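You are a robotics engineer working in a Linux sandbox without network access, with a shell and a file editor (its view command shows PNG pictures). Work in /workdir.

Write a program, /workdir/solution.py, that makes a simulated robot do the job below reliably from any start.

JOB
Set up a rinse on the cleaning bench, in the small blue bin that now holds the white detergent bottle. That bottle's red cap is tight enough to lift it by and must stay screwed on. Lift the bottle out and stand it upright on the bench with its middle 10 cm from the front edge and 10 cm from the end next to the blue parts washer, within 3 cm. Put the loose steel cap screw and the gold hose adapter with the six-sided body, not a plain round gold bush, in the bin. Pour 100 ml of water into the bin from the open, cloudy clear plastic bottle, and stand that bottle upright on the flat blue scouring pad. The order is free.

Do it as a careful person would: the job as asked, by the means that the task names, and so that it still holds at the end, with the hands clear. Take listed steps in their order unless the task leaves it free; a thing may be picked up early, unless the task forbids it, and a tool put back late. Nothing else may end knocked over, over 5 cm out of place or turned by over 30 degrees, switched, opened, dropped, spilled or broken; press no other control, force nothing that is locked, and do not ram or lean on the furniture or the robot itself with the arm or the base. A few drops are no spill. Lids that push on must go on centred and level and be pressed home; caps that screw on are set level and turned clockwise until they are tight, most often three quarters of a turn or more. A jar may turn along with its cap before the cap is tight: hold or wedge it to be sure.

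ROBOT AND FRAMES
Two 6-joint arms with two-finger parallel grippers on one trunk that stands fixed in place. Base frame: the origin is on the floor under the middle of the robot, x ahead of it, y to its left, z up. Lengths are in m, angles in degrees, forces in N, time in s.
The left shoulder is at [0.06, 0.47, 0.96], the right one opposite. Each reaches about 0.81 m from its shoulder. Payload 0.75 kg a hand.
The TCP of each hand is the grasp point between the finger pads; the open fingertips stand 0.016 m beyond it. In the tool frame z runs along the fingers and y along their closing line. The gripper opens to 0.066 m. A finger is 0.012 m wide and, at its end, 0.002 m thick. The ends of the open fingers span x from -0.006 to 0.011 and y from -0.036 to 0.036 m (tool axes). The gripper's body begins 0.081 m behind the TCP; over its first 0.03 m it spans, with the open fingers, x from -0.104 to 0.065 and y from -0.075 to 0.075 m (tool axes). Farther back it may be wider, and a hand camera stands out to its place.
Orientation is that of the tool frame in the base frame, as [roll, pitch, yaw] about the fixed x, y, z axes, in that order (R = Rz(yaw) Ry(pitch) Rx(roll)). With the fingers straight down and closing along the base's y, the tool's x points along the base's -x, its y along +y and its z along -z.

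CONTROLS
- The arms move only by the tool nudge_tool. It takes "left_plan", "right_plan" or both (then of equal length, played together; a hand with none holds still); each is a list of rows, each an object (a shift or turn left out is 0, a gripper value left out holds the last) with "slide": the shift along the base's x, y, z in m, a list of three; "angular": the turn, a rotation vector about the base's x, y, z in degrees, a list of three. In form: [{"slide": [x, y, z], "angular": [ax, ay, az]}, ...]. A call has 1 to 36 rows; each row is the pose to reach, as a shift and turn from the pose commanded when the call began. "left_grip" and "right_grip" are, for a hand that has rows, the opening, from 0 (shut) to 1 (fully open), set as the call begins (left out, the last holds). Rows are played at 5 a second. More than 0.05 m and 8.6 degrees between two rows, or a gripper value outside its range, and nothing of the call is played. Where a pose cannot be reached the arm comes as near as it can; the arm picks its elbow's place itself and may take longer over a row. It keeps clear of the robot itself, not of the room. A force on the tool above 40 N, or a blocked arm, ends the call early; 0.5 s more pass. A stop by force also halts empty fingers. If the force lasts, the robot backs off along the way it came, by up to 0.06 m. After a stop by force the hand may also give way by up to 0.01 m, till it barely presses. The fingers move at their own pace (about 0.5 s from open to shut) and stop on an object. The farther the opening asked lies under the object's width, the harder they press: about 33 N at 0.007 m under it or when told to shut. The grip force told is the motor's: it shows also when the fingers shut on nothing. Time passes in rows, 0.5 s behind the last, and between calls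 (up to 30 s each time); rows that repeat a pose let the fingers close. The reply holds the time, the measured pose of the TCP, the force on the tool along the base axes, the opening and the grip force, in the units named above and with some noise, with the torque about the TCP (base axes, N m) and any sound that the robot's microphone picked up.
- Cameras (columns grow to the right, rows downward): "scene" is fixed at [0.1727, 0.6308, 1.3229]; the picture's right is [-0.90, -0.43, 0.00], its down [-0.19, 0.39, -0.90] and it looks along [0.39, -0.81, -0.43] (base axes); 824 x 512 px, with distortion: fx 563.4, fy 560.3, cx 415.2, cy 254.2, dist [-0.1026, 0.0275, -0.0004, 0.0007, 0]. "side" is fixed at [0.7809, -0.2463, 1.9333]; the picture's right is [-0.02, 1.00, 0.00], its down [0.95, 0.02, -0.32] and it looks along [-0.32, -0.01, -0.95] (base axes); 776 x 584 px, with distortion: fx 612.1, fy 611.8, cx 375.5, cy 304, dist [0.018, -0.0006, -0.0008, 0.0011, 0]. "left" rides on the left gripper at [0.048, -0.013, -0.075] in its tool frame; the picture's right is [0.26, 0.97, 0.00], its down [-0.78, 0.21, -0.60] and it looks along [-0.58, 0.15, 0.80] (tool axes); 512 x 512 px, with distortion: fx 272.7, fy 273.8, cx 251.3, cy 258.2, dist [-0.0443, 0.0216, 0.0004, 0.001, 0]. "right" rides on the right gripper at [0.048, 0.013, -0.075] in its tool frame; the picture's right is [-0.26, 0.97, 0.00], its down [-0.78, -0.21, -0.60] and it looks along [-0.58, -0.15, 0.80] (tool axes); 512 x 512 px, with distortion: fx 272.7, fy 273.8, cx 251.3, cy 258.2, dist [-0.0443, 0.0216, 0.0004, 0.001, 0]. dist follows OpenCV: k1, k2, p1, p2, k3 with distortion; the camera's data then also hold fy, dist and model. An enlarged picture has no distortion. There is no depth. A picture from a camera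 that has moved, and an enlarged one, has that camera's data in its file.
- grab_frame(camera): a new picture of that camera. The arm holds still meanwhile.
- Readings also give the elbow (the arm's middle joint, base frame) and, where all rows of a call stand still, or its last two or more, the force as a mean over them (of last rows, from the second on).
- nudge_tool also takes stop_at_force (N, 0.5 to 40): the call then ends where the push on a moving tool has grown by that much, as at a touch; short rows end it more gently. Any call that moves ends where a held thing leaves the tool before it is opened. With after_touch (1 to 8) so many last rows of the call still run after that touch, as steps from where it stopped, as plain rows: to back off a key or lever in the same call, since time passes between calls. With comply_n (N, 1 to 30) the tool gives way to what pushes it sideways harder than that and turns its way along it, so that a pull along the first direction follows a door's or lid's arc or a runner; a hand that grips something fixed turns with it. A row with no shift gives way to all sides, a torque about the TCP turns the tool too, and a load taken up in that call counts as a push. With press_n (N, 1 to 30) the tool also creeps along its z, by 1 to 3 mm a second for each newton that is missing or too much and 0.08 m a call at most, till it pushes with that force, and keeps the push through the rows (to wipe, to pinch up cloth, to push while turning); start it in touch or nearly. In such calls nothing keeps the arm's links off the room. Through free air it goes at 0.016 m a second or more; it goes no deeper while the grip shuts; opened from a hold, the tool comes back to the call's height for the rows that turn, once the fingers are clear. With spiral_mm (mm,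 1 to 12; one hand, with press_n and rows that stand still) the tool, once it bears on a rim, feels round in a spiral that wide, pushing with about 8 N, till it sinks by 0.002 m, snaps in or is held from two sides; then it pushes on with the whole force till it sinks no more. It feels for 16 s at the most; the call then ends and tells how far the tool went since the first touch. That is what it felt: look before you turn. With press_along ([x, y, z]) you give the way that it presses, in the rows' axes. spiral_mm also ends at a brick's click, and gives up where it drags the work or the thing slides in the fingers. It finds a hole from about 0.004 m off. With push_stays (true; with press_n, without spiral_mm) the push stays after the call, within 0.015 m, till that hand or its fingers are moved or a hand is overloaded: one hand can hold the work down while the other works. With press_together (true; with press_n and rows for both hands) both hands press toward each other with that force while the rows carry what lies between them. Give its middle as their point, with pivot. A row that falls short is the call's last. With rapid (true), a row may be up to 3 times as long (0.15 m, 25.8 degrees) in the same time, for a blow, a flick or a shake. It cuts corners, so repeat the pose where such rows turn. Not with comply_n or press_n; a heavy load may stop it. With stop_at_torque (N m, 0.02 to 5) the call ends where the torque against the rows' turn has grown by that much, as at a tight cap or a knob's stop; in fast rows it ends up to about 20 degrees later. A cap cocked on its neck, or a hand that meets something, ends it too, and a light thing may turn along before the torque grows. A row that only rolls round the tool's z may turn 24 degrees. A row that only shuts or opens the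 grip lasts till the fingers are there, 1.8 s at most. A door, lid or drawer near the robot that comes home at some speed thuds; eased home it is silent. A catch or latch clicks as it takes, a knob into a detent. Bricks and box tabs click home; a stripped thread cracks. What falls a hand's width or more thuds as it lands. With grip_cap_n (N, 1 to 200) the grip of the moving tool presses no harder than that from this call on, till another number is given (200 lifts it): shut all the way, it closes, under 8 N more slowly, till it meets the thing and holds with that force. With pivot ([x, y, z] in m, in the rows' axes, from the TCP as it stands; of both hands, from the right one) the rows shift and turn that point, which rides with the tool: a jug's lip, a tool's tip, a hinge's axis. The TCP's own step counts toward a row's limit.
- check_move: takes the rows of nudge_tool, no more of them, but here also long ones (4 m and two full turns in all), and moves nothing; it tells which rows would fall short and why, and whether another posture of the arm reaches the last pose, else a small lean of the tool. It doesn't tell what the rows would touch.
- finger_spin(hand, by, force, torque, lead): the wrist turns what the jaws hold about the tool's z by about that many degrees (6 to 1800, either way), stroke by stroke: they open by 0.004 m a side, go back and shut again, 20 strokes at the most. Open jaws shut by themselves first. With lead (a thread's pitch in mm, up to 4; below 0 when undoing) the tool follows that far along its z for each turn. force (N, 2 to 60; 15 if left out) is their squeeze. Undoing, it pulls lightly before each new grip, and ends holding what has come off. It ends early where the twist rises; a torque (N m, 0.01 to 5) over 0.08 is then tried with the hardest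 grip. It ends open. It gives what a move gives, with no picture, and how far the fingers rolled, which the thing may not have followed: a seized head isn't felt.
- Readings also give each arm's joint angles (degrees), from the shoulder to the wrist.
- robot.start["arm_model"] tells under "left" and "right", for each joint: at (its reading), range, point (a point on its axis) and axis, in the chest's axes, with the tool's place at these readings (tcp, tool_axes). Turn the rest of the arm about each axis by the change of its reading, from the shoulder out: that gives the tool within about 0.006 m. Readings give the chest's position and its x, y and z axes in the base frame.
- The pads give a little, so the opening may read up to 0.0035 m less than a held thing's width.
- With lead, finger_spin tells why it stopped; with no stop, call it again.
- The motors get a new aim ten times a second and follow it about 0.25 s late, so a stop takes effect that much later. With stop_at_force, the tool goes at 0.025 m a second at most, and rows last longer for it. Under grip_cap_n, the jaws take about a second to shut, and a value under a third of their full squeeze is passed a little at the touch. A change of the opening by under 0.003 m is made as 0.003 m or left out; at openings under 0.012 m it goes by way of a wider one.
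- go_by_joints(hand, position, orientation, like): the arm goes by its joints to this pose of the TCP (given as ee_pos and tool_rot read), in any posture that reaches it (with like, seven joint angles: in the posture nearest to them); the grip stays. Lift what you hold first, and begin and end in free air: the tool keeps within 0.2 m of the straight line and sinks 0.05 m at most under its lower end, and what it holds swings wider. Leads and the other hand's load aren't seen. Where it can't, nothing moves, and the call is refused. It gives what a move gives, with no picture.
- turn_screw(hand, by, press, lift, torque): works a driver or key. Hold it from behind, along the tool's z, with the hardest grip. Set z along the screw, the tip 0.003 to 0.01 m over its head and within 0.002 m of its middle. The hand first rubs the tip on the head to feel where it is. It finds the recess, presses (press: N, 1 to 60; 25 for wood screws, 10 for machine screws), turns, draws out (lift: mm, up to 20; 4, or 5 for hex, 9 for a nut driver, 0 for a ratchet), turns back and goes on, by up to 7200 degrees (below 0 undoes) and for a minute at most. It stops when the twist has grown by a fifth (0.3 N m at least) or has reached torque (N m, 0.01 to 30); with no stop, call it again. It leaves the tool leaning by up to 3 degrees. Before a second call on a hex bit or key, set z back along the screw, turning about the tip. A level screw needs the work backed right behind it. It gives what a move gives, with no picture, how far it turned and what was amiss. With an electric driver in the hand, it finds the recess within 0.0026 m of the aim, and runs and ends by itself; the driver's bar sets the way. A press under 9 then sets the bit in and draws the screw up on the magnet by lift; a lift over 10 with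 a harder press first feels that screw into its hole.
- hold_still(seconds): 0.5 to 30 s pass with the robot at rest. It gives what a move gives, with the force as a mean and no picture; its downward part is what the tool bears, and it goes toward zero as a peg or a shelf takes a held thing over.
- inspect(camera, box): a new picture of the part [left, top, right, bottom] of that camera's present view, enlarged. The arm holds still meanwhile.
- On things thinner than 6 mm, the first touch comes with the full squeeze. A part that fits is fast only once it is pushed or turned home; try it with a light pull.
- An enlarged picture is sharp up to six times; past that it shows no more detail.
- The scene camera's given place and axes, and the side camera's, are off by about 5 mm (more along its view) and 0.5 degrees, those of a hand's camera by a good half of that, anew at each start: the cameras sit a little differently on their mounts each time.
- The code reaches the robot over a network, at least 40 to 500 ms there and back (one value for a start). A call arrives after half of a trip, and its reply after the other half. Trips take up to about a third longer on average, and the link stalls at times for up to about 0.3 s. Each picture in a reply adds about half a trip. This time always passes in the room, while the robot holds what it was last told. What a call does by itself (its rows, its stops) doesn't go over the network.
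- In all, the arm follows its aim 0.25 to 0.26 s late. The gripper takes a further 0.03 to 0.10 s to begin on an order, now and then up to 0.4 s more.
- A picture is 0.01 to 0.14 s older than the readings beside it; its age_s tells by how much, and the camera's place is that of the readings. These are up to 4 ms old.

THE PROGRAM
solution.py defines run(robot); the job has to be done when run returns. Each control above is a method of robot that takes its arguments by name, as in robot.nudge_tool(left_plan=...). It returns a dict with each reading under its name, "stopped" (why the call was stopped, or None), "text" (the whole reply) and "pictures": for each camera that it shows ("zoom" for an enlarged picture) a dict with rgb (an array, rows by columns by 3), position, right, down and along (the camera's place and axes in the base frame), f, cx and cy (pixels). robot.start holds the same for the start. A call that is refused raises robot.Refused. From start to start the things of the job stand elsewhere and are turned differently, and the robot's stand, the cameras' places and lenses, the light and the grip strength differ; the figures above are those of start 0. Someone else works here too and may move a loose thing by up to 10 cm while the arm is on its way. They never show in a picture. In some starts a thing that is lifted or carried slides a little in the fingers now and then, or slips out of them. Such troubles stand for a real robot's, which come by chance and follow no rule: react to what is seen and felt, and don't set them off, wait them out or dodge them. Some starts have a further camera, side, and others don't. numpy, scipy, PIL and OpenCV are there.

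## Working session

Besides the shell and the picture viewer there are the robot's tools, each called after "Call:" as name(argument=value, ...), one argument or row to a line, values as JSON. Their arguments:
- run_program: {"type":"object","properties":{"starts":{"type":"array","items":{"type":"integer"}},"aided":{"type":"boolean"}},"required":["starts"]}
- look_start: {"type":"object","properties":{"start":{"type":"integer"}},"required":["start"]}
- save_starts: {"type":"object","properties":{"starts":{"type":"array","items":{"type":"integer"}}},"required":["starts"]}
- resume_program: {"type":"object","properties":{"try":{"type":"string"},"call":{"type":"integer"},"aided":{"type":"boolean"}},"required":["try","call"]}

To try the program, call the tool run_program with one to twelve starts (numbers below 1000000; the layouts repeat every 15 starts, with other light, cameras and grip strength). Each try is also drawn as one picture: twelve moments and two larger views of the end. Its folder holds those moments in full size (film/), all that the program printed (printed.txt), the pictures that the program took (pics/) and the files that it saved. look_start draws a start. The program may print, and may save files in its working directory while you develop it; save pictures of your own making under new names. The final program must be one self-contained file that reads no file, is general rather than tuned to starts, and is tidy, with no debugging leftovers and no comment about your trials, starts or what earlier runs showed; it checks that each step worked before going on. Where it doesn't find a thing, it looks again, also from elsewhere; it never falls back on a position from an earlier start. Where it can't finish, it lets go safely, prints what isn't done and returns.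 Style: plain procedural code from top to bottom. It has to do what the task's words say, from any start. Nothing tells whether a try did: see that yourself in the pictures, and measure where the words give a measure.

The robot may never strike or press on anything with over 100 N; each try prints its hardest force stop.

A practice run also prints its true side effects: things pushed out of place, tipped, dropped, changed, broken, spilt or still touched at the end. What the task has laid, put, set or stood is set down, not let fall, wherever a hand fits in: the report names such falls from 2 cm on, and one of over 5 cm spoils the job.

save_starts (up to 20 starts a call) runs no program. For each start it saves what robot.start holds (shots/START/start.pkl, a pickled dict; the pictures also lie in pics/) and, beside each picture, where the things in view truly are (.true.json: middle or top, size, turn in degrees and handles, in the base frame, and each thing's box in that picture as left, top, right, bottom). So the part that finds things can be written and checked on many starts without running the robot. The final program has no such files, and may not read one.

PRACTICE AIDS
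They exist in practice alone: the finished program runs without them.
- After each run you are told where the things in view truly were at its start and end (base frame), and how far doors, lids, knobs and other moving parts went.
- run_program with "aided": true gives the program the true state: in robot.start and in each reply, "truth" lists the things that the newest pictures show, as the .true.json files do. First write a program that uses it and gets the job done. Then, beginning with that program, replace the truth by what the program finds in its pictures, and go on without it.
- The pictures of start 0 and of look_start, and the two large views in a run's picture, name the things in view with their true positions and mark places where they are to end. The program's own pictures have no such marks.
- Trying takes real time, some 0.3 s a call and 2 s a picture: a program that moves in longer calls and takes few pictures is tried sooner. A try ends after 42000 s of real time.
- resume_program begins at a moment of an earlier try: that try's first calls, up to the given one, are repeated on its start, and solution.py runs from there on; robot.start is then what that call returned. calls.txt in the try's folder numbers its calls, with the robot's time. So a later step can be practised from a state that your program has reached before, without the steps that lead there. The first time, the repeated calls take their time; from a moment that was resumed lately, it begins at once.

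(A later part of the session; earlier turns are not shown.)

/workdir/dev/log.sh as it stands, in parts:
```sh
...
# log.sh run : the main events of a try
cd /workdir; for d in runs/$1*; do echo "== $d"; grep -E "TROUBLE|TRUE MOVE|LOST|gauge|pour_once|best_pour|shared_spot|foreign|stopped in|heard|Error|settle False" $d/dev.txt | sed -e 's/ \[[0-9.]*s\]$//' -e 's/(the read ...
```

Call:
run_program(
  starts=[104,105,106,107,108,109,110,111,112,113,114,115],
)

```text
start 104: the program ran to its end; ended at 491 s after 239 calls; force stops 0; side effects: none; picture: runs/028_start104/film.png
truly, at the start (base frame, m): detergent bottle middle [0.5, -0.116, 0.918], turned 90.0 degrees; cleaning bench top top [0.46, 0.05, 0.82], turned -90.0 degrees; hose adapter middle [0.358, -0.043, 0.839], turned -100.0 degrees; parts bin middle [0.5, -0.116, 0.85], turned 90.0 degrees; kit screw middle [0.368, -0.102, 0.829], turned -73.0 degrees; catch bottle middle [0.453, 0.027, 0.891], turned 91.0 degrees; scouring pad middle [0.59, 0.072, 0.825], turned -180.0 degrees; detergent bottle cap middle [0.5, -0.116, 1.021], turned 90.0 degrees; ultrasonic bath power switch middle [0.357, -0.25, 0.88], turned to -0.0 degrees (shut 0.0, open 90.0); ultrasonic bath time dial middle [0.357, -0.34, 0.88], turned to -0.0 degrees (shut 0.0, open 120.0); ultrasonic bath start button middle [0.359, -0.41, 0.868], slid to -0.0 (shut 0.0, open 0.004); cleaning bench clean rag drawer middle [0.448, -0.3, 0.696], slid to -0.0 (shut 0.0, open 0.336)
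truly, at the end (base frame, m): detergent bottle middle [0.394, 0.153, 0.915], turned 120.0 degrees; cleaning bench top top [0.46, 0.05, 0.82], turned -90.0 degrees; hose adapter middle [0.495, -0.099, 0.842], turned 102.0 degrees; parts bin middle [0.5, -0.116, 0.85], turned 90.0 degrees; kit screw middle [0.538, -0.128, 0.831], turned -110.0 degrees; catch bottle middle [0.588, 0.074, 0.9], turned 67.0 degrees; scouring pad middle [0.59, 0.072, 0.825], turned -180.0 degrees; ultrasonic bath time dial middle [0.357, -0.34, 0.88], turned to -0.0 degrees (shut 0.0, open 120.0); detergent bottle cap middle [0.394, 0.153, 1.018], turned 120.0 degrees; ultrasonic bath start button middle [0.359, -0.41, 0.868], slid to -0.0 (shut 0.0, open 0.004); ultrasonic bath power switch middle [0.357, -0.25, 0.88], turned to -0.0 degrees (shut 0.0, open 90.0); drying oven power switch middle [0.477, -0.62, 0.882], turned to -0.0 degrees (shut 0.0, open 90.0)
truly, parts that move: ultrasonic bath power switch turns from 0 (shut) to 90 (open) degrees: -0 at the start, -0 to -0 on the way, -0 at the end; ultrasonic bath time dial turns from 0 (shut) to 120 (open) degrees: -0 at the start, -0 to -0 on the way, -0 at the end; ultrasonic bath start button slides from 0 (shut) to 4 (open) mm: -0 at the start, -0 to -0 on the way, -0 at the end; cleaning bench clean rag drawer slides from 0 (shut) to 336 (open) mm: -0 at the start, -0 to -0 on the way, -0 at the end; drying oven power switch turns from 0 (shut) to 90 (open) degrees: -0 at the start, -0 to -0 on the way, -0 at the end
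The bottle's level shows 99 ml poured.

start 105: the program ran to its end; ended at 534 s after 256 calls; force stops 0; side effects: none; picture: runs/028_start105/film.png
truly, at the start (base frame, m): detergent bottle middle [0.55, -0.156, 0.918], turned 90.0 degrees; cleaning bench top top [0.51, 0.0, 0.82], turned -90.0 degrees; hose adapter middle [0.413, -0.146, 0.839], turned 33.0 degrees; parts bin middle [0.55, -0.156, 0.85], turned 90.0 degrees; kit screw middle [0.363, -0.114, 0.829], turned -73.0 degrees; catch bottle middle [0.51, -0.026, 0.891], turned 90.0 degrees; scouring pad middle [0.61, 0.141, 0.825], turned 83.0 degrees; drying oven door middle [0.53, -0.823, 1.09], turned to 0.0 degrees (shut 0.0, open 105.0); drying oven time dial middle [0.527, -0.77, 0.882], turned to -0.0 degrees (shut 0.0, open 120.0); drying oven power switch middle [0.527, -0.67, 0.882], turned to -0.0 degrees (shut 0.0, open 90.0); drying oven start button middle [0.53, -0.905, 0.868], slid to -0.0 (shut 0.0, open 0.004); detergent bottle cap middle [0.55, -0.156, 1.021], turned 90.0 degrees; ultrasonic bath start button middle [0.41, -0.46, 0.868], slid to -0.0 (shut 0.0, open 0.004); ultrasonic bath time dial middle [0.407, -0.39, 0.88], turned to -0.0 degrees (shut 0.0, open 120.0)
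truly, at the end (base frame, m): detergent bottle middle [0.44, 0.093, 0.915], turned 113.0 degrees; cleaning bench top top [0.51, 0.0, 0.82], turned -90.0 degrees; hose adapter middle [0.524, -0.153, 0.842], turned 53.0 degrees; parts bin middle [0.55, -0.156, 0.85], turned 90.0 degrees; kit screw middle [0.592, -0.169, 0.832], turned -99.0 degrees; catch bottle middle [0.611, 0.148, 0.9], turned 36.0 degrees; scouring pad middle [0.61, 0.141, 0.825], turned 83.0 degrees; ultrasonic bath time dial middle [0.407, -0.39, 0.88], turned to -0.0 degrees (shut 0.0, open 120.0); ultrasonic bath power switch middle [0.407, -0.3, 0.88], turned to -0.0 degrees (shut 0.0, open 90.0); ultrasonic bath start button middle [0.41, -0.46, 0.868], slid to -0.0 (shut 0.0, open 0.004); detergent bottle cap middle [0.44, 0.093, 1.018], turned 113.0 degrees
truly, parts that move: drying oven door turns from 0 (shut) to 105 (open) degrees: 0 at the start, 0 to 0 on the way, 0 at the end; drying oven time dial turns from 0 (shut) to 120 (open) degrees: -0 at the start, -0 to -0 on the way, -0 at the end; drying oven power switch turns from 0 (shut) to 90 (open) degrees: -0 at the start, -0 to -0 on the way, -0 at the end; drying oven start button slides from 0 (shut) to 4 (open) mm: -0 at the start, -0 to -0 on the way, -0 at the end; ultrasonic bath start button slides from 0 (shut) to 4 (open) mm: -0 at the start, -0 to -0 on the way, -0 at the end; ultrasonic bath time dial turns from 0 (shut) to 120 (open) degrees: -0 at the start, -0 to -0 on the way, -0 at the end; ultrasonic bath power switch turns from 0 (shut) to 90 (open) degrees: -0 at the start, -0 to -0 on the way, -0 at the end; cleaning bench clean rag drawer slides from 0 (shut) to 336 (open) mm: -0 at the start, -0 to -0 on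 the way, -0 at the end
The bottle's level shows 101 ml poured.

start 106: the program ran to its end; ended at 880 s after 309 calls; force stops 0; side effects: none; picture: runs/028_start106/film.png
truly, at the start (base frame, m): detergent bottle middle [0.634, -0.08, 0.918], turned 90.0 degrees; cleaning bench top top [0.51, 0.05, 0.82], turned -90.0 degrees; hose adapter middle [0.426, -0.047, 0.839], turned -86.0 degrees; parts bin middle [0.634, -0.08, 0.85], turned 90.0 degrees; kit screw middle [0.514, -0.03, 0.829], turned -40.0 degrees; catch bottle middle [0.581, 0.096, 0.891], turned -85.0 degrees; scouring pad middle [0.714, 0.14, 0.825], turned 180.0 degrees; ultrasonic bath power switch middle [0.407, -0.25, 0.88], turned to -0.0 degrees (shut 0.0, open 90.0); ultrasonic bath time dial middle [0.407, -0.34, 0.88], turned to -0.0 degrees (shut 0.0, open 120.0); detergent bottle cap middle [0.634, -0.08, 1.021], turned 90.0 degrees; ultrasonic bath start button middle [0.409, -0.41, 0.868], slid to -0.0 (shut 0.0, open 0.004)
truly, at the end (base frame, m): detergent bottle middle [0.441, 0.152, 0.915], turned 110.0 degrees; cleaning bench top top [0.51, 0.05, 0.82], turned -90.0 degrees; hose adapter middle [0.616, -0.077, 0.842], turned -91.0 degrees; parts bin middle [0.634, -0.08, 0.85], turned 90.0 degrees; kit screw middle [0.654, -0.079, 0.832], turned 6.0 degrees; catch bottle middle [0.71, 0.142, 0.9], turned -24.0 degrees; scouring pad middle [0.714, 0.14, 0.825], turned 180.0 degrees; ultrasonic bath time dial middle [0.407, -0.34, 0.88], turned to -0.0 degrees (shut 0.0, open 120.0); ultrasonic bath start button middle [0.409, -0.41, 0.868], slid to -0.0 (shut 0.0, open 0.004); ultrasonic bath power switch middle [0.407, -0.25, 0.88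], turned to -0.0 degrees (shut 0.0, open 90.0); detergent bottle cap middle [0.441, 0.152, 1.018], turned 110.0 degrees; drying oven power switch middle [0.527, -0.62, 0.882], turned to -0.0 degrees (shut 0.0, open 90.0)
truly, parts that move: ultrasonic bath power switch turns from 0 (shut) to 90 (open) degrees: -0 at the start, -0 to -0 on the way, -0 at the end; ultrasonic bath time dial turns from 0 (shut) to 120 (open) degrees: -0 at the start, -0 to -0 on the way, -0 at the end; ultrasonic bath start button slides from 0 (shut) to 4 (open) mm: -0 at the start, -0 to -0 on the way, -0 at the end; cleaning bench clean rag drawer slides from 0 (shut) to 336 (open) mm: -0 at the start, -0 to -0 on the way, -0 at the end; drying oven power switch turns from 0 (shut) to 90 (open) degrees: -0 at the start, -0 to -0 on the way, -0 at the end
The bottle's level shows 106 ml poured.

start 107: the program ran to its end; ended at 642 s after 276 calls; force stops 0; side effects: none; picture: runs/028_start107/film.png
truly, at the start (base frame, m): detergent bottle middle [0.47, -0.03, 0.918], turned 90.0 degrees; hose adapter middle [0.356, 0.06, 0.839], turned -99.0 degrees; parts bin middle [0.47, -0.03, 0.85], turned 90.0 degrees; kit screw middle [0.321, -0.03, 0.829], turned -170.0 degrees; catch bottle middle [0.43, 0.1, 0.891], turned 90.0 degrees; scouring pad middle [0.544, 0.215, 0.825], turned -174.0 degrees; drying oven door middle [0.48, -0.723, 1.09], turned to 0.0 degrees (shut 0.0, open 105.0); drying oven time dial middle [0.477, -0.67, 0.882], turned to -0.0 degrees (shut 0.0, open 120.0); drying oven power switch middle [0.477, -0.57, 0.882], turned to -0.0 degrees (shut 0.0, open 90.0); drying oven start button middle [0.48, -0.805, 0.868],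 slid to -0.0 (shut 0.0, open 0.004); detergent bottle cap middle [0.47, -0.03, 1.021], turned 90.0 degrees; ultrasonic bath start button middle [0.36, -0.36, 0.868], slid to -0.0 (shut 0.0, open 0.004); ultrasonic bath time dial middle [0.357, -0.29, 0.88], turned to -0.0 degrees (shut 0.0, open 120.0)
truly, at the end (base frame, m): detergent bottle middle [0.39, 0.202, 0.915], turned 106.0 degrees; cleaning bench top top [0.46, 0.1, 0.82], turned -90.0 degrees; hose adapter middle [0.512, -0.053, 0.836], turned -164.0 degrees; parts bin middle [0.47, -0.031, 0.85], turned 89.0 degrees; kit screw middle [0.486, -0.003, 0.83], turned 7.0 degrees; catch bottle middle [0.544, 0.227, 0.9], turned 29.0 degrees; scouring pad middle [0.544, 0.215, 0.825], turned -174.0 degrees; detergent bottle cap middle [0.39, 0.202, 1.018], turned 106.0 degrees; ultrasonic bath time dial middle [0.357, -0.29, 0.88], turned to -0.0 degrees (shut 0.0, open 120.0); ultrasonic bath start button middle [0.36, -0.36, 0.868], slid to -0.0 (shut 0.0, open 0.004); ultrasonic bath power switch middle [0.357, -0.2, 0.88], turned to -0.0 degrees (shut 0.0, open 90.0); drying oven power switch middle [0.477, -0.57, 0.882], turned to -0.0 degrees (shut 0.0, open 90.0); drying oven door middle [0.48, -0.723, 1.09], turned to 0.0 degrees (shut 0.0, open 105.0)
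truly, parts that move: drying oven door turns from 0 (shut) to 105 (open) degrees: 0 at the start, 0 to 0 on the way, 0 at the end; drying oven time dial turns from 0 (shut) to 120 (open) degrees: -0 at the start, -0 to -0 on the way, -0 at the end; drying oven power switch turns from 0 (shut) to 90 (open) degrees: -0 at the start, -0 to -0 on the way, -0 at the end; drying oven start button slides from 0 (shut) to 4 (open) mm: -0 at the start, -0 to -0 on the way, -0 at the end; ultrasonic bath start button slides from 0 (shut) to 4 (open) mm: -0 at the start, -0 to -0 on the way, -0 at the end; ultrasonic bath time dial turns from 0 (shut) to 120 (open) degrees: -0 at the start, -0 to -0 on the way, -0 at the end; ultrasonic bath power switch turns from 0 (shut) to 90 (open) degrees: -0 at the start, -0 to -0 on the way, -0 at the end; cleaning bench clean rag drawer slides from 0 (shut) to 336 (open) mm: -0 at the start, -0 to -0 on the way, -0 at the end
trouble: the right hand has lost its load
The bottle's level shows 100 ml poured.

start 108: the program ran to its end; ended at 527 s after 269 calls; force stops 0; side effects: none; picture: runs/028_start108/film.png
truly, at the start (base frame, m): detergent bottle middle [0.5, -0.109, 0.918], turned 90.0 degrees; cleaning bench top top [0.46, 0.05, 0.82], turned -90.0 degrees; hose adapter middle [0.314, 0.105, 0.839], turned -53.0 degrees; parts bin middle [0.5, -0.109, 0.85], turned 90.0 degrees; kit screw middle [0.35, -0.076, 0.829], turned 76.0 degrees; catch bottle middle [0.46, 0.021, 0.891], turned 90.0 degrees; scouring pad middle [0.571, 0.138, 0.825], turned -10.0 degrees; drying oven door middle [0.48, -0.773, 1.09], turned to -0.0 degrees (shut 0.0, open 105.0); drying oven time dial middle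 [0.477, -0.72, 0.882], turned to -0.0 degrees (shut 0.0, open 120.0); drying oven power switch middle [0.477, -0.62, 0.882], turned to -0.0 degrees (shut 0.0, open 90.0); drying oven start button middle [0.48, -0.855, 0.868], slid to -0.0 (shut 0.0, open 0.004); detergent bottle cap middle [0.5, -0.109, 1.021], turned 90.0 degrees; ultrasonic bath start button middle [0.36, -0.41, 0.868], slid to -0.0 (shut 0.0, open 0.004); ultrasonic bath power switch middle [0.357, -0.25, 0.88], turned to -0.0 degrees (shut 0.0, open 90.0); ultrasonic bath time dial middle [0.357, -0.34, 0.88], turned to -0.0 degrees (shut 0.0, open 120.0)
truly, at the end (base frame, m): detergent bottle middle [0.388, 0.154, 0.915], turned 121.0 degrees; cleaning bench top top [0.46, 0.05, 0.82], turned -90.0 degrees; hose adapter middle [0.523, -0.122, 0.842], turned -69.0 degrees; parts bin middle [0.5, -0.109, 0.85], turned 90.0 degrees; kit screw middle [0.504, -0.108, 0.832], turned 67.0 degrees; catch bottle middle [0.57, 0.142, 0.9], turned 29.0 degrees; scouring pad middle [0.571, 0.138, 0.825], turned -10.0 degrees; ultrasonic bath time dial middle [0.357, -0.34, 0.88], turned to -0.0 degrees (shut 0.0, open 120.0); detergent bottle cap middle [0.388, 0.154, 1.018], turned 121.0 degrees; ultrasonic bath power switch middle [0.357, -0.25, 0.88], turned to -0.0 degrees (shut 0.0, open 90.0); ultrasonic bath start button middle [0.36, -0.41, 0.868], slid to -0.0 (shut 0.0, open 0.004); drying oven power switch middle [0.477, -0.62, 0.882], turned to -0.0 degrees (shut 0.0, open 90.0)
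truly, parts that move: drying oven door turns from 0 (shut) to 105 (open) degrees: -0 at the start, -0 to -0 on the way, -0 at the end; drying oven time dial turns from 0 (shut) to 120 (open) degrees: -0 at the start, -0 to -0 on the way, -0 at the end; drying oven power switch turns from 0 (shut) to 90 (open) degrees: -0 at the start, -0 to -0 on the way, -0 at the end; drying oven start button slides from 0 (shut) to 4 (open) mm: -0 at the start, -0 to -0 on the way, -0 at the end; ultrasonic bath start button slides from 0 (shut) to 4 (open) mm: -0 at the start, -0 to -0 on the way, -0 at the end; ultrasonic bath power switch turns from 0 (shut) to 90 (open) degrees: -0 at the start, -0 to -0 on the way, -0 at the end; ultrasonic bath time dial turns from 0 (shut) to 120 (open) degrees: -0 at the start, -0 to -0 on the way, -0 at the end; cleaning bench clean rag drawer slides from 0 (shut) to 336 (open) mm: -0 at the start, -0 to -0 on the way, -0 at the end
The bottle's level shows 97 ml poured.

start 109: the program ran to its end; ended at 544 s after 248 calls; force stops 0; side effects: none; picture: runs/028_start109/film.png
truly, at the start (base frame, m): detergent bottle middle [0.5, -0.061, 0.918], turned 90.0 degrees; cleaning bench top top [0.46, 0.1, 0.82], turned -90.0 degrees; hose adapter middle [0.311, 0.146, 0.839], turned 128.0 degrees; parts bin middle [0.5, -0.061, 0.85], turned 90.0 degrees; kit screw middle [0.361, -0.014, 0.829], turned 126.0 degrees; catch bottle middle [0.46, 0.069, 0.891], turned 90.0 degrees; scouring pad middle [0.536, 0.215, 0.825], turned -53.0 degrees; drying oven door middle [0.48, -0.723, 1.09], turned to 0.0 degrees (shut 0.0, open 105.0); drying oven time dial middle [0.477, -0.67, 0.882], turned to -0.0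 degrees (shut 0.0, open 120.0); drying oven start button middle [0.48, -0.805, 0.868], slid to -0.0 (shut 0.0, open 0.004); detergent bottle cap middle [0.5, -0.061, 1.021], turned 90.0 degrees; ultrasonic bath time dial middle [0.357, -0.29, 0.88], turned to -0.0 degrees (shut 0.0, open 120.0)
truly, at the end (base frame, m): detergent bottle middle [0.392, 0.202, 0.915], turned 103.0 degrees; cleaning bench top top [0.46, 0.1, 0.82], turned -90.0 degrees; hose adapter middle [0.534, -0.071, 0.842], turned 96.0 degrees; parts bin middle [0.5, -0.061, 0.85], turned 90.0 degrees; kit screw middle [0.505, -0.058, 0.832], turned 58.0 degrees; catch bottle middle [0.542, 0.222, 0.9], turned 41.0 degrees; scouring pad middle [0.536, 0.215, 0.825], turned -53.0 degrees; ultrasonic bath time dial middle [0.357, -0.29, 0.88], turned to -0.0 degrees (shut 0.0, open 120.0); ultrasonic bath start button middle [0.36, -0.36, 0.868], slid to -0.0 (shut 0.0, open 0.004); detergent bottle cap middle [0.392, 0.202, 1.018], turned 103.0 degrees; ultrasonic bath power switch middle [0.357, -0.2, 0.88], turned to -0.0 degrees (shut 0.0, open 90.0); drying oven power switch middle [0.477, -0.57, 0.882], turned to -0.0 degrees (shut 0.0, open 90.0); drying oven door middle [0.48, -0.723, 1.09], turned to 0.0 degrees (shut 0.0, open 105.0)
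truly, parts that move: drying oven door turns from 0 (shut) to 105 (open) degrees: 0 at the start, 0 to 0 on the way, 0 at the end; drying oven time dial turns from 0 (shut) to 120 (open) degrees: -0 at the start, -0 to -0 on the way, -0 at the end; drying oven start button slides from 0 (shut) to 4 (open) mm: -0 at the start, -0 to -0 on the way, -0 at the end; ultrasonic bath time dial turns from 0 (shut) to 120 (open) degrees: -0 at the start, -0 to -0 on the way, -0 at the end; ultrasonic bath power switch turns from 0 (shut) to 90 (open) degrees: -0 at the start, -0 to -0 on the way, -0 at the end; cleaning bench clean rag drawer slides from 0 (shut) to 336 (open) mm: -0 at the start, -0 to -0 on the way, -0 at the end; ultrasonic bath start button slides from 0 (shut) to 4 (open) mm: -0 at the start, -0 to -0 on the way, -0 at the end; drying oven power switch turns from 0 (shut) to 90 (open) degrees: -0 at the start, -0 to -0 on the way, -0 at the end
The bottle's level shows 106 ml poured.

start 110: the program ran to its end; ended at 1321 s after 716 calls; force stops 0; side effects: none; picture: runs/028_start110/film.png
truly, at the start (base frame, m): detergent bottle middle [0.5, -0.135, 0.918], turned 90.0 degrees; cleaning bench top top [0.46, 0.05, 0.82], turned -90.0 degrees; hose adapter middle [0.311, 0.052, 0.839], turned -84.0 degrees; parts bin middle [0.5, -0.135, 0.85], turned 90.0 degrees; kit screw middle [0.324, -0.09, 0.829], turned 107.0 degrees; catch bottle middle [0.46, -0.005, 0.891], turned 90.0 degrees; scouring pad middle [0.54, 0.153, 0.825], turned -86.0 degrees; drying oven door middle [0.48, -0.773, 1.09], turned to -0.0 degrees (shut 0.0, open 105.0); drying oven time dial middle [0.477, -0.72, 0.882], turned to -0.0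 degrees (shut 0.0, open 120.0); drying oven power switch middle [0.477, -0.62, 0.882], turned to -0.0 degrees (shut 0.0, open 90.0); drying oven start button middle [0.48, -0.855, 0.868], slid to -0.0 (shut 0.0, open 0.004); detergent bottle cap middle [0.5, -0.135, 1.021], turned 90.0 degrees; ultrasonic bath start button middle [0.36, -0.41, 0.868], slid to -0.0 (shut 0.0, open 0.004); ultrasonic bath power switch middle [0.357, -0.25, 0.88], turned to -0.0 degrees (shut 0.0, open 90.0); ultrasonic bath time dial middle [0.357, -0.34, 0.88], turned to -0.0 degrees (shut 0.0, open 120.0)
truly, at the end (base frame, m): detergent bottle middle [0.391, 0.158, 0.915], turned 130.0 degrees; cleaning bench top top [0.46, 0.05, 0.82], turned -90.0 degrees; hose adapter middle [0.53, -0.145, 0.842], turned -103.0 degrees; parts bin middle [0.501, -0.137, 0.85], turned 90.0 degrees; kit screw middle [0.51, -0.122, 0.832], turned 70.0 degrees; catch bottle middle [0.514, 0.027, 0.896], turned 72.0 degrees; scouring pad middle [0.53, 0.194, 0.825], turned -103.0 degrees; ultrasonic bath time dial middle [0.357, -0.34, 0.88], turned to -0.0 degrees (shut 0.0, open 120.0); ultrasonic bath start button middle [0.36, -0.41, 0.868], slid to -0.0 (shut 0.0, open 0.004); ultrasonic bath power switch middle [0.357, -0.25, 0.88], turned to -0.0 degrees (shut 0.0, open 90.0); detergent bottle cap middle [0.391, 0.158, 1.018], turned 130.0 degrees; drying oven power switch middle [0.477, -0.62, 0.882], turned to -0.0 degrees (shut 0.0, open 90.0)
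truly, parts that move: drying oven door turns from 0 (shut) to 105 (open) degrees: -0 at the start, -0 to -0 on the way, -0 at the end; drying oven time dial turns from 0 (shut) to 120 (open) degrees: -0 at the start, -0 to -0 on the way, -0 at the end; drying oven power switch turns from 0 (shut) to 90 (open) degrees: -0 at the start, -0 to -0 on the way, -0 at the end; drying oven start button slides from 0 (shut) to 4 (open) mm: -0 at the start, -0 to -0 on the way, -0 at the end; ultrasonic bath start button slides from 0 (shut) to 4 (open) mm: -0 at the start, -0 to -0 on the way, -0 at the end; ultrasonic bath power switch turns from 0 (shut) to 90 (open) degrees: -0 at the start, -0 to -0 on the way, -0 at the end; ultrasonic bath time dial turns from 0 (shut) to 120 (open) degrees: -0 at the start, -0 to -0 on the way, -0 at the end; cleaning bench clean rag drawer slides from 0 (shut) to 336 (open) mm: -0 at the start, -0 to -0 on the way, -0 at the end
trouble: the right hand has lost its load
trouble: the water bottle is not to be found
trouble: the water bottle is not to be found
trouble: the water bottle is not to be found
trouble: the water bottle is not to be found
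trouble: the water bottle is not to be found
trouble: the water bottle is not to be found
trouble: the water bottle is not to be found
trouble: the water bottle is not to be found
trouble: the water bottle is not to be found
trouble: the water bottle is not to be found
trouble: the water bottle is not to be found
trouble: the water bottle is not to be found
trouble: the water bottle is not to be found
trouble: the water bottle is not to be found
trouble: the water bottle is not to be found
trouble: the water bottle is not to be found
trouble: the water bottle is not to be found
Not done: pour 100 ml of water into the bin (the water bottle is not to be found).
Not done: stand the water bottle on the pad (the water bottle is not to be found).

start 111: the program ran to its end; ended at 504 s after 244 calls; force stops 0; side effects: none; picture: runs/028_start111/film.png
truly, at the start (base frame, m): detergent bottle middle [0.5, -0.17, 0.918], turned 90.0 degrees; cleaning bench top top [0.46, 0.0, 0.82], turned -90.0 degrees; hose adapter middle [0.33, -0.085, 0.839], turned 123.0 degrees; parts bin middle [0.5, -0.17, 0.85], turned 90.0 degrees; kit screw middle [0.336, -0.155, 0.829], turned 65.0 degrees; catch bottle middle [0.477, -0.028, 0.891], turned 177.0 degrees; scouring pad middle [0.572, 0.144, 0.824], turned 22.0 degrees; detergent bottle cap middle [0.5, -0.17, 1.021], turned 90.0 degrees; ultrasonic bath power switch middle [0.357, -0.3, 0.88], turned to -0.0 degrees (shut 0.0, open 90.0); ultrasonic bath time dial middle [0.357, -0.39, 0.88], turned to -0.0 degrees (shut 0.0, open 120.0); ultrasonic bath start button middle [0.359, -0.46, 0.868], slid to -0.0 (shut 0.0, open 0.004); cleaning bench clean rag drawer middle [0.448, -0.35,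 0.696], slid to -0.0 (shut 0.0, open 0.336)
truly, at the end (base frame, m): detergent bottle middle [0.393, 0.093, 0.915], turned 123.0 degrees; cleaning bench top top [0.46, 0.0, 0.82], turned -90.0 degrees; hose adapter middle [0.46, -0.168, 0.842], turned 90.0 degrees; parts bin middle [0.5, -0.17, 0.85], turned 90.0 degrees; kit screw middle [0.525, -0.168, 0.832], turned 59.0 degrees; catch bottle middle [0.573, 0.147, 0.9], turned -168.0 degrees; scouring pad middle [0.572, 0.144, 0.825], turned 22.0 degrees; ultrasonic bath time dial middle [0.357, -0.39, 0.88], turned to -0.0 degrees (shut 0.0, open 120.0); ultrasonic bath power switch middle [0.357, -0.3, 0.88], turned to -0.0 degrees (shut 0.0, open 90.0); ultrasonic bath start button middle [0.359, -0.46, 0.868], slid to -0.0 (shut 0.0, open 0.004); detergent bottle cap middle [0.393, 0.093, 1.018], turned 123.0 degrees
truly, parts that move: ultrasonic bath power switch turns from 0 (shut) to 90 (open) degrees: -0 at the start, -0 to -0 on the way, -0 at the end; ultrasonic bath time dial turns from 0 (shut) to 120 (open) degrees: -0 at the start, -0 to -0 on the way, -0 at the end; ultrasonic bath start button slides from 0 (shut) to 4 (open) mm: -0 at the start, -0 to -0 on the way, -0 at the end; cleaning bench clean rag drawer slides from 0 (shut) to 336 (open) mm: -0 at the start, -0 to -0 on the way, -0 at the end
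The bottle's level shows 98 ml poured.

start 112: the program ran to its end; ended at 614 s after 305 calls; force stops 0; side effects: none; picture: runs/028_start112/film.png
truly, at the start (base frame, m): detergent bottle middle [0.46, -0.08, 0.918], turned 90.0 degrees; cleaning bench top top [0.46, 0.05, 0.82], turned -90.0 degrees; hose adapter middle [0.32, 0.108, 0.839], turned 121.0 degrees; parts bin middle [0.46, -0.08, 0.85], turned 90.0 degrees; kit screw middle [0.311, -0.056, 0.829], turned 164.0 degrees; catch bottle middle [0.42, 0.05, 0.891], turned 90.0 degrees; scouring pad middle [0.556, 0.081, 0.825], turned -76.0 degrees; detergent bottle cap middle [0.46, -0.08, 1.021], turned 90.0 degrees; ultrasonic bath power switch middle [0.357, -0.25, 0.88], turned to -0.0 degrees (shut 0.0, open 90.0); ultrasonic bath time dial middle [0.357, -0.34, 0.88], turned to -0.0 degrees (shut 0.0, open 120.0); ultrasonic bath start button middle [0.359, -0.41, 0.868], slid to -0.0 (shut 0.0, open 0.004)
truly, at the end (base frame, m): detergent bottle middle [0.394, 0.144, 0.915], turned 98.0 degrees; cleaning bench top top [0.46, 0.05, 0.82], turned -90.0 degrees; hose adapter middle [0.485, -0.1, 0.842], turned 138.0 degrees; parts bin middle [0.46, -0.08, 0.85], turned 90.0 degrees; kit screw middle [0.445, -0.081, 0.832], turned 59.0 degrees; catch bottle middle [0.561, 0.087, 0.9], turned 22.0 degrees; scouring pad middle [0.556, 0.081, 0.825], turned -76.0 degrees; ultrasonic bath time dial middle [0.357, -0.34, 0.88], turned to -0.0 degrees (shut 0.0, open 120.0); ultrasonic bath start button middle [0.359, -0.41, 0.868], slid to -0.0 (shut 0.0, open 0.004); ultrasonic bath power switch middle [0.357, -0.25, 0.88], turned to -0.0 degrees (shut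 0.0, open 90.0); detergent bottle cap middle [0.394, 0.144, 1.018], turned 98.0 degrees; drying oven power switch middle [0.477, -0.62, 0.882], turned to -0.0 degrees (shut 0.0, open 90.0)
truly, parts that move: ultrasonic bath power switch turns from 0 (shut) to 90 (open) degrees: -0 at the start, -0 to -0 on the way, -0 at the end; ultrasonic bath time dial turns from 0 (shut) to 120 (open) degrees: -0 at the start, -0 to -0 on the way, -0 at the end; ultrasonic bath start button slides from 0 (shut) to 4 (open) mm: -0 at the start, -0 to -0 on the way, -0 at the end; cleaning bench clean rag drawer slides from 0 (shut) to 336 (open) mm: -0 at the start, -0 to -0 on the way, -0 at the end; parts washer water valve turns from 0 (shut) to 90 (open) degrees: -0 at the start, -0 to -0 on the way, -0 at the end; drying oven power switch turns from 0 (shut) to 90 (open) degrees: -0 at the start, -0 to -0 on the way, -0 at the end
trouble: the right hand has lost its load
The bottle's level shows 103 ml poured.
trouble: the water bottle is not to be found

start 113: the program ran to its end; ended at 640 s after 375 calls; force stops 0; side effects: spilled 177 ml or g; catch bottle was dropped, not set down; something was spilt; picture: runs/028_start113/film.png
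truly, at the start (base frame, m): detergent bottle middle [0.53, -0.08, 0.918], turned 90.0 degrees; cleaning bench top top [0.46, 0.05, 0.82], turned -90.0 degrees; hose adapter middle [0.339, 0.021, 0.839], turned 4.0 degrees; parts bin middle [0.53, -0.08, 0.85], turned 90.0 degrees; kit screw middle [0.404, -0.021, 0.829], turned -54.0 degrees; catch bottle middle [0.49, 0.05, 0.891], turned 90.0 degrees; scouring pad middle [0.602, 0.192, 0.825], turned -98.0 degrees; drying oven door middle [0.48, -0.773, 1.09], turned to 0.0 degrees (shut 0.0, open 105.0); drying oven time dial middle [0.477, -0.72, 0.882], turned to -0.0 degrees (shut 0.0, open 120.0); drying oven power switch middle [0.477, -0.62, 0.882], turned to -0.0 degrees (shut 0.0, open 90.0); drying oven start button middle [0.479, -0.855, 0.868], slid to -0.0 (shut 0.0, open 0.004); detergent bottle cap middle [0.53, -0.08, 1.021], turned 90.0 degrees; ultrasonic bath time dial middle [0.357, -0.34, 0.88], turned to -0.0 degrees (shut 0.0, open 120.0); ultrasonic bath power switch middle [0.357, -0.25, 0.88], turned to -0.0 degrees (shut 0.0, open 90.0)
truly, at the end (base frame, m): detergent bottle middle [0.39, 0.151, 0.915], turned 109.0 degrees; cleaning bench top top [0.46, 0.05, 0.82], turned -90.0 degrees; hose adapter middle [0.568, -0.094, 0.842], turned 5.0 degrees; parts bin middle [0.53, -0.093, 0.85], turned 84.0 degrees; kit screw middle [0.528, -0.081, 0.832], turned 39.0 degrees; catch bottle middle [0.273, -0.536, 0.071], turned -27.0 degrees; scouring pad middle [0.613, 0.205, 0.825], turned -97.0 degrees; ultrasonic bath time dial middle [0.357, -0.34, 0.88], turned to -0.0 degrees (shut 0.0, open 120.0); ultrasonic bath start button middle [0.359, -0.41, 0.868], slid to -0.0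 (shut 0.0, open 0.004); ultrasonic bath power switch middle [0.357, -0.25, 0.88], turned to -0.0 degrees (shut 0.0, open 90.0); detergent bottle cap middle [0.39, 0.151, 1.018], turned 109.0 degrees; drying oven power switch middle [0.477, -0.62, 0.882], turned to -0.0 degrees (shut 0.0, open 90.0)
truly, parts that move: drying oven door turns from 0 (shut) to 105 (open) degrees: 0 at the start, 0 to 0 on the way, 0 at the end; drying oven time dial turns from 0 (shut) to 120 (open) degrees: -0 at the start, -0 to -0 on the way, -0 at the end; drying oven power switch turns from 0 (shut) to 90 (open) degrees: -0 at the start, -0 to -0 on the way, -0 at the end; drying oven start button slides from 0 (shut) to 4 (open) mm: -0 at the start, -0 to -0 on the way, -0 at the end; ultrasonic bath time dial turns from 0 (shut) to 120 (open) degrees: -0 at the start, -0 to -0 on the way, -0 at the end; ultrasonic bath power switch turns from 0 (shut) to 90 (open) degrees: -0 at the start, -0 to -0 on the way, -0 at the end; cleaning bench clean rag drawer slides from 0 (shut) to 336 (open) mm: -0 at the start, -0 to -0 on the way, -0 at the end; ultrasonic bath start button slides from 0 (shut) to 4 (open) mm: -0 at the start, -0 to -0 on the way, -0 at the end
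trouble: the fingers do not get to the detergent
trouble: the right hand has lost its load
trouble: the water bottle is not to be found
trouble: the water bottle is not to be found
trouble: the water bottle is not to be found
trouble: the water bottle is not to be found
trouble: the water bottle is not to be found
trouble: the water bottle is not to be found
trouble: the water bottle is not to be found
trouble: the water bottle is not to be found
trouble: the water bottle is not to be found
trouble: the water bottle is not to be found
trouble: the water bottle is not to be found
trouble: the water bottle is not to be found
trouble: the water bottle is not to be found
trouble: the water bottle is not to be found
trouble: the water bottle is not to be found
trouble: the water bottle is not to be found
trouble: the water bottle is not to be found
Not done: pour 100 ml of water into the bin (the water bottle is not to be found).
Not done: stand the water bottle on the pad (the water bottle is not to be found).

start 114: the program ran to its end; ended at 572 s after 254 calls; force stops 0; side effects: none; picture: runs/028_start114/film.png
truly, at the start (base frame, m): detergent bottle middle [0.467, -0.03, 0.918], turned 90.0 degrees; cleaning bench top top [0.46, 0.1, 0.82], turned -90.0 degrees; hose adapter middle [0.316, 0.117, 0.839], turned 68.0 degrees; parts bin middle [0.467, -0.03, 0.85], turned 90.0 degrees; kit screw middle [0.317, 0.008, 0.829], turned 35.0 degrees; catch bottle middle [0.427, 0.1, 0.891], turned 90.0 degrees; scouring pad middle [0.586, 0.206, 0.825], turned -89.0 degrees; drying oven door middle [0.48, -0.723, 1.09], turned to 0.0 degrees (shut 0.0, open 105.0); drying oven power switch middle [0.477, -0.57, 0.882], turned to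 -0.0 degrees (shut 0.0, open 90.0); drying oven time dial middle [0.477, -0.67, 0.882], turned to -0.0 degrees (shut 0.0, open 120.0); detergent bottle cap middle [0.467, -0.03, 1.021], turned 90.0 degrees; drying oven start button middle [0.479, -0.805, 0.868], slid to -0.0 (shut 0.0, open 0.004); ultrasonic bath start button middle [0.359, -0.36, 0.868], slid to -0.0 (shut 0.0, open 0.004); ultrasonic bath time dial middle [0.357, -0.29, 0.88], turned to -0.0 degrees (shut 0.0, open 120.0); oily valve block middle [0.678, 0.186, 0.845], turned -94.0 degrees; oily valve block middle [0.678, 0.076, 0.845], turned -95.0 degrees
truly, at the end (base frame, m): detergent bottle middle [0.391, 0.199, 0.915], turned 102.0 degrees; cleaning bench top top [0.46, 0.1, 0.82], turned -90.0 degrees; hose adapter middle [0.501, -0.035, 0.842], turned 64.0 degrees; parts bin middle [0.467, -0.03, 0.85], turned 90.0 degrees; kit screw middle [0.463, -0.025, 0.831], turned 128.0 degrees; catch bottle middle [0.588, 0.213, 0.9], turned 45.0 degrees; scouring pad middle [0.586, 0.206, 0.825], turned -89.0 degrees; ultrasonic bath time dial middle [0.357, -0.29, 0.88], turned to -0.0 degrees (shut 0.0, open 120.0); detergent bottle cap middle [0.391, 0.199, 1.018], turned 102.0 degrees; ultrasonic bath start button middle [0.359, -0.36, 0.868], slid to -0.0 (shut 0.0, open 0.004); ultrasonic bath power switch middle [0.357, -0.2, 0.88], turned to -0.0 degrees (shut 0.0, open 90.0); drying oven power switch middle [0.477, -0.57, 0.882], turned to -0.0 degrees (shut 0.0, open 90.0); drying oven door middle [0.48, -0.723, 1.09], turned to 0.0 degrees (shut 0.0, open 105.0)
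truly, parts that move: drying oven door turns from 0 (shut) to 105 (open) degrees: 0 at the start, 0 to 0 on the way, 0 at the end; drying oven power switch turns from 0 (shut) to 90 (open) degrees: -0 at the start, -0 to -0 on the way, -0 at the end; drying oven time dial turns from 0 (shut) to 120 (open) degrees: -0 at the start, -0 to -0 on the way, -0 at the end; drying oven start button slides from 0 (shut) to 4 (open) mm: -0 at the start, -0 to -0 on the way, -0 at the end; ultrasonic bath start button slides from 0 (shut) to 4 (open) mm: -0 at the start, -0 to -0 on the way, -0 at the end; ultrasonic bath time dial turns from 0 (shut) to 120 (open) degrees: -0 at the start, -0 to -0 on the way, -0 at the end; ultrasonic bath power switch turns from 0 (shut) to 90 (open) degrees: -0 at the start, -0 to -0 on the way, -0 at the end; cleaning bench clean rag drawer slides from 0 (shut) to 336 (open) mm: -0 at the start, -0 to -0 on the way, -0 at the end
The bottle's level shows 101 ml poured.

start 115: the program ran to its end; ended at 736 s after 387 calls; force stops 0; side effects: catch bottle tipped; spilled 78 ml or g; catch bottle was dropped, not set down; something was spilt; picture: runs/028_start115/film.png
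truly, at the start (base frame, m): detergent bottle middle [0.5, -0.075, 0.918], turned 90.0 degrees; cleaning bench top top [0.46, 0.1, 0.82], turned -90.0 degrees; hose adapter middle [0.311, 0.016, 0.839], turned -40.0 degrees; parts bin middle [0.5, -0.075, 0.85], turned 90.0 degrees; kit screw middle [0.348, -0.042, 0.829], turned -68.0 degrees; catch bottle middle [0.483, 0.058, 0.891], turned -146.0 degrees; scouring pad middle [0.559, 0.204, 0.825], turned 163.0 degrees; drying oven door middle [0.48, -0.723, 1.09], turned to 0.0 degrees (shut 0.0, open 105.0); drying oven time dial middle [0.477, -0.67, 0.882], turned to -0.0 degrees (shut 0.0, open 120.0); drying oven start button middle [0.48, -0.805, 0.868], slid to -0.0 (shut 0.0, open 0.004); detergent bottle cap middle [0.5, -0.075, 1.021], turned 90.0 degrees; ultrasonic bath power switch middle [0.357, -0.2, 0.88], turned to -0.0 degrees (shut 0.0, open 90.0)
truly, at the end (base frame, m): detergent bottle middle [0.391, 0.202, 0.915], turned 107.0 degrees; cleaning bench top top [0.46, 0.1, 0.82], turned -90.0 degrees; hose adapter middle [0.537, -0.079, 0.842], turned -46.0 degrees; parts bin middle [0.5, -0.078, 0.85], turned 92.0 degrees; kit screw middle [0.47, -0.089, 0.832], turned -117.0 degrees; catch bottle middle [-0.767, -1.374, 0.04], turned -125.0 degrees; scouring pad middle [0.561, 0.206, 0.825], turned 161.0 degrees; ultrasonic bath time dial middle [0.357, -0.29, 0.88], turned to -0.0 degrees (shut 0.0, open 120.0); ultrasonic bath start button middle [0.36, -0.36, 0.868], slid to -0.0 (shut 0.0, open 0.004); detergent bottle cap middle [0.391, 0.202, 1.018], turned 107.0 degrees; ultrasonic bath power switch middle [0.357, -0.2, 0.88], turned to -0.0 degrees (shut 0.0, open 90.0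); drying oven power switch middle [0.477, -0.57, 0.882], turned to -0.0 degrees (shut 0.0, open 90.0); drying oven door middle [0.48, -0.723, 1.09], turned to 0.0 degrees (shut 0.0, open 105.0)
truly, parts that move: drying oven door turns from 0 (shut) to 105 (open) degrees: 0 at the start, 0 to 0 on the way, 0 at the end; drying oven time dial turns from 0 (shut) to 120 (open) degrees: -0 at the start, -0 to -0 on the way, -0 at the end; drying oven start button slides from 0 (shut) to 4 (open) mm: -0 at the start, -0 to -0 on the way, -0 at the end; ultrasonic bath power switch turns from 0 (shut) to 90 (open) degrees: -0 at the start, -0 to -0 on the way, -0 at the end; ultrasonic bath time dial turns from 0 (shut) to 120 (open) degrees: -0 at the start, -0 to -0 on the way, -0 at the end; cleaning bench clean rag drawer slides from 0 (shut) to 336 (open) mm: -0 at the start, -0 to -0 on the way, -0 at the end; ultrasonic bath start button slides from 0 (shut) to 4 (open) mm: -0 at the start, -0 to -0 on the way, -0 at the end; drying oven power switch turns from 0 (shut) to 90 (open) degrees: -0 at the start, -0 to -0 on the way, -0 at the end
The bottle's level shows 96 ml poured.
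trouble: the right hand has lost its load
trouble: the water bottle is not to be found
trouble: the water bottle is not to be found
trouble: the water bottle is not to be found
trouble: the water bottle is not to be found
trouble: the water bottle is not to be found
trouble: the water bottle is not to be found
trouble: the water bottle is not to be found
trouble: the water bottle is not to be found
Not done: stand the water bottle on the pad (the water bottle is not to be found).
```

```bash
cd /workdir; for r in runs/028_*; do echo "$r $(grep -o ' W[0-9]* ' $r/dev.txt | tail -1) $(stat -c '%w' $r/dev.txt | cut -c12-19) $(stat -c '%y' $r/dev.txt | cut -c12-19)"; done; for s in 107 110 112 113 115; do echo "== $s"; grep -m1 -B7 "lost its load" runs/028_start$s/dev.txt | sed -e 's/ \[[0-9.]*s\]$//' -e 's/  */ /g' -e 's/; the commanded.*//' | cut -c1-210; done
```

```text
runs/028_start104  W9558  23:53:47 02:33:07
runs/028_start105  W5030  23:54:22 01:18:14
runs/028_start106  W13523  23:54:58 03:40:23
runs/028_start107  W11244  23:54:22 03:01:46
runs/028_start108  W4526  23:53:46 01:09:13
runs/028_start109  W4927  23:55:00 01:17:09
runs/028_start110  W36358  23:55:00 10:01:01
runs/028_start111  W4676  23:54:56 01:12:53
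runs/028_start112  W4813  23:53:47 01:14:01
runs/028_start113  W5025  23:54:18 01:18:03
runs/028_start114  W8117  23:53:46 02:09:05
runs/028_start115  W10435  23:54:22 02:48:19
== 107
123 settle True err [-0.3 0.7 -1.5] [-0.1 0.1 -0.2]
124 track right det(391,203,0|-15|t0) bin(472,-30,0|0|t0) pad(546,218,-1|7|t0) ben(291,301,-2|0|t0) wat(432,100,1|-1|t0) sup [9, 7, 15, 14, 47] strain 5
124 settle True err [-1.2 0.8 -0.9] [-0.1 0.2 -0.2]
125 r nudge 3 {'right_grip': 0.0, 'grip_cap_n': 200} t310 W1280 [0.4331 0.0948 0.9599] q [ 62 38 78 -97 20 -70] F [-4. -9. 6.] w 0.0543 32.6 
126 r nudge 3 {'right_grip': 0.0, 'grip_cap_n': 10} t312 W1284 [0.4332 0.095 0.9599] q [ 62 38 78 -97 20 -69] F [-5. -8. 6.] w 0.0546 10.5 
127 r nudge 8 t314 W1295 [0.4343 0.0977 0.9912] q [ 62 36 73 -73 21 -95] F [-0. -4. -7.] w 0.0551 0.1 
128 r hold_ 0 t316 W1386 [0.4345 0.098 0.9948] q [ 62 36 73 -72 22 -96] F [ 1. 0. -7.] w 0.0273 0.1 
128 TROUBLE the right hand has lost its load
== 110
124 track right bin(499,-138,1|-1|t0) pad(546,151,-1|93|t0) ben(296,252,-2|-1|t0) wat(461,-7,1|1|t0) sup [17, 14, 10, 57] strain 0
124 settle True err [-0.6 0. -0.1] [ 0.3 -0.1 0.2]
125 r nudge 3 {'right_grip': 0.0, 'grip_cap_n': 200} t285 W1319 [0.4366 0.0066 0.9535] q [ 59 27 98 -112 26 -61] F [ -8. -12. 2.] w 0.0555 32.6 
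126 r nudge 3 {'right_grip': 0.0, 'grip_cap_n': 10} t287 W1323 [0.4371 0.0065 0.9538] q [ 59 27 98 -111 26 -61] F [ -6. -10. 3.] w 0.0557 10.8 
127 r nudge 6 t288 W1328 [0.4367 0.0078 0.9833] q [ 60 24 94 -91 24 -82] F [ -0. 1. -11.] w 0.0557 11.2 
128 r nudge 3 t291 W1551 [0.4379 0.009 1.0253] q [ 59 21 91 -78 24 -98] F [-1. -4. -2.] w 0.0258 0.1 stopped in row 3 (right hand): the held thing left the tool
129 r hold_ 0 t293 W1761 [0.4383 0.0096 1.0265] q [ 59 21 91 -79 24 -97] F [0. 0. 1.] w 0.0 13.2 
129 TROUBLE the right hand has lost its load
== 112
125 r nudge 6 t261 W1188 [0.4064 0.0588 0.9776] q [ 63 28 90 -93 19 -83] F [ -0. 2. -10.] w 0.0544 11.1 
126 r nudge 4 t262 W1193 [0.4084 0.0628 1.0146] q [ 62 26 85 -75 19 -102] F [ 2. 2. -11.] w 0.0544 11.1 
127 track right det(395,149,2|47|t0) bin(461,-77,1|180|t0) ben(291,255,-2|0|t0) wat(418,58,62|41|t0) sup [20, 11, 11, 44] strain 6
127 best_pour (0.0, 0.12, 0)
127 route right room 0.017 via [[0.43, 0.01, 1.09], [0.45, -0.04, 1.05]]
128 r nudge 24 t268 W1245 [0.4227 0.0346 1.0726] q [ 65 23 77 -63 39 -112] F [2. 0. 1.] w 0.031 0.0 stopped in row 7 (right hand): the held thing left the tool
129 r hold_ 0 t269 W1251 [0.4225 0.0349 1.0725] q [ 65 23 77 -63 39 -112] F [ 0. -0. 0.] w 0.0076 0.0 
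129 TROUBLE the right hand has lost its load
== 113
164 track right det(396,151,-0|49|t0) bin(535,-81,1|-0|t0) wat(522,78,99|-6|t61) sup [15, 13, 39] strain 4
165 r nudge 7 t353 W1434 [ 0.5255 -0.0656 0.9971] q [ 47 24 88 -63 22 -34] F [13. 17. -6.] w 0.0542 32.3 
166 r nudge 14 t356 W1523 [ 0.5249 -0.0746 0.9781] q [ 44 23 97 -112 14 28] F [12. 11. -7.] w 0.0541 31.8 
167 r hold_ 0 t360 W1534 [ 0.5248 -0.0749 0.9788] q [ 44 23 97 -112 14 29] F [10. 9. -6.] w 0.0541 31.5 
167 pour_once from 181.9 want 40.0 bias 0.00 -> tilt 84.41 for 5.8 s
168 r nudge 35 t363 W1842 [ 0.5274 -0.058 1.0359] q [ 48 23 81 -48 29 -65] F [-1. -1. 0.] w 0.0 23.1 stopped in row 10 (right hand): the held thing left the tool
169 r hold_ 0 t364 W2124 [ 0.5274 -0.058 1.0359] q [ 48 23 81 -48 29 -65] F [-1. -2. 0.] w 0.0 23.5 heard: thud, thud
169 TROUBLE the right hand has lost its load
== 115
179 attempt STEP ENDS None
179 route left room 0.058 via [[0.23, 0.2, 1.11], [0.18, 0.2, 1.14], [0.13, 0.21, 1.17]]
180 l nudge 10 t445 W8154 [0.1299 0.2063 1.173 ] q [ 75 -26 95 1 90 -2] F [ -1. 8. -13.] w 0.0659 0.1 
180 shared_spot [0.349 0.098 0.82 ]
180 route right room 0.019 via [[0.42, 0.03, 1.06], [0.34, 0.09, 1.01]]
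181 r nudge 21 t457 W8258 [0.4246 0.0317 1.044 ] q [ 66 29 72 -62 49 -110] F [-3. -8. -3.] w 0.0331 0.2 stopped in row 13 (right hand): the held thing left the tool
182 r hold_ 0 t458 W8326 [0.4243 0.032 1.0438] q [ 66 29 72 -62 49 -110] F [1. 4. 1.] w 0.0086 0.0 heard: thud, thud
182 TROUBLE the right hand has lost its load
```

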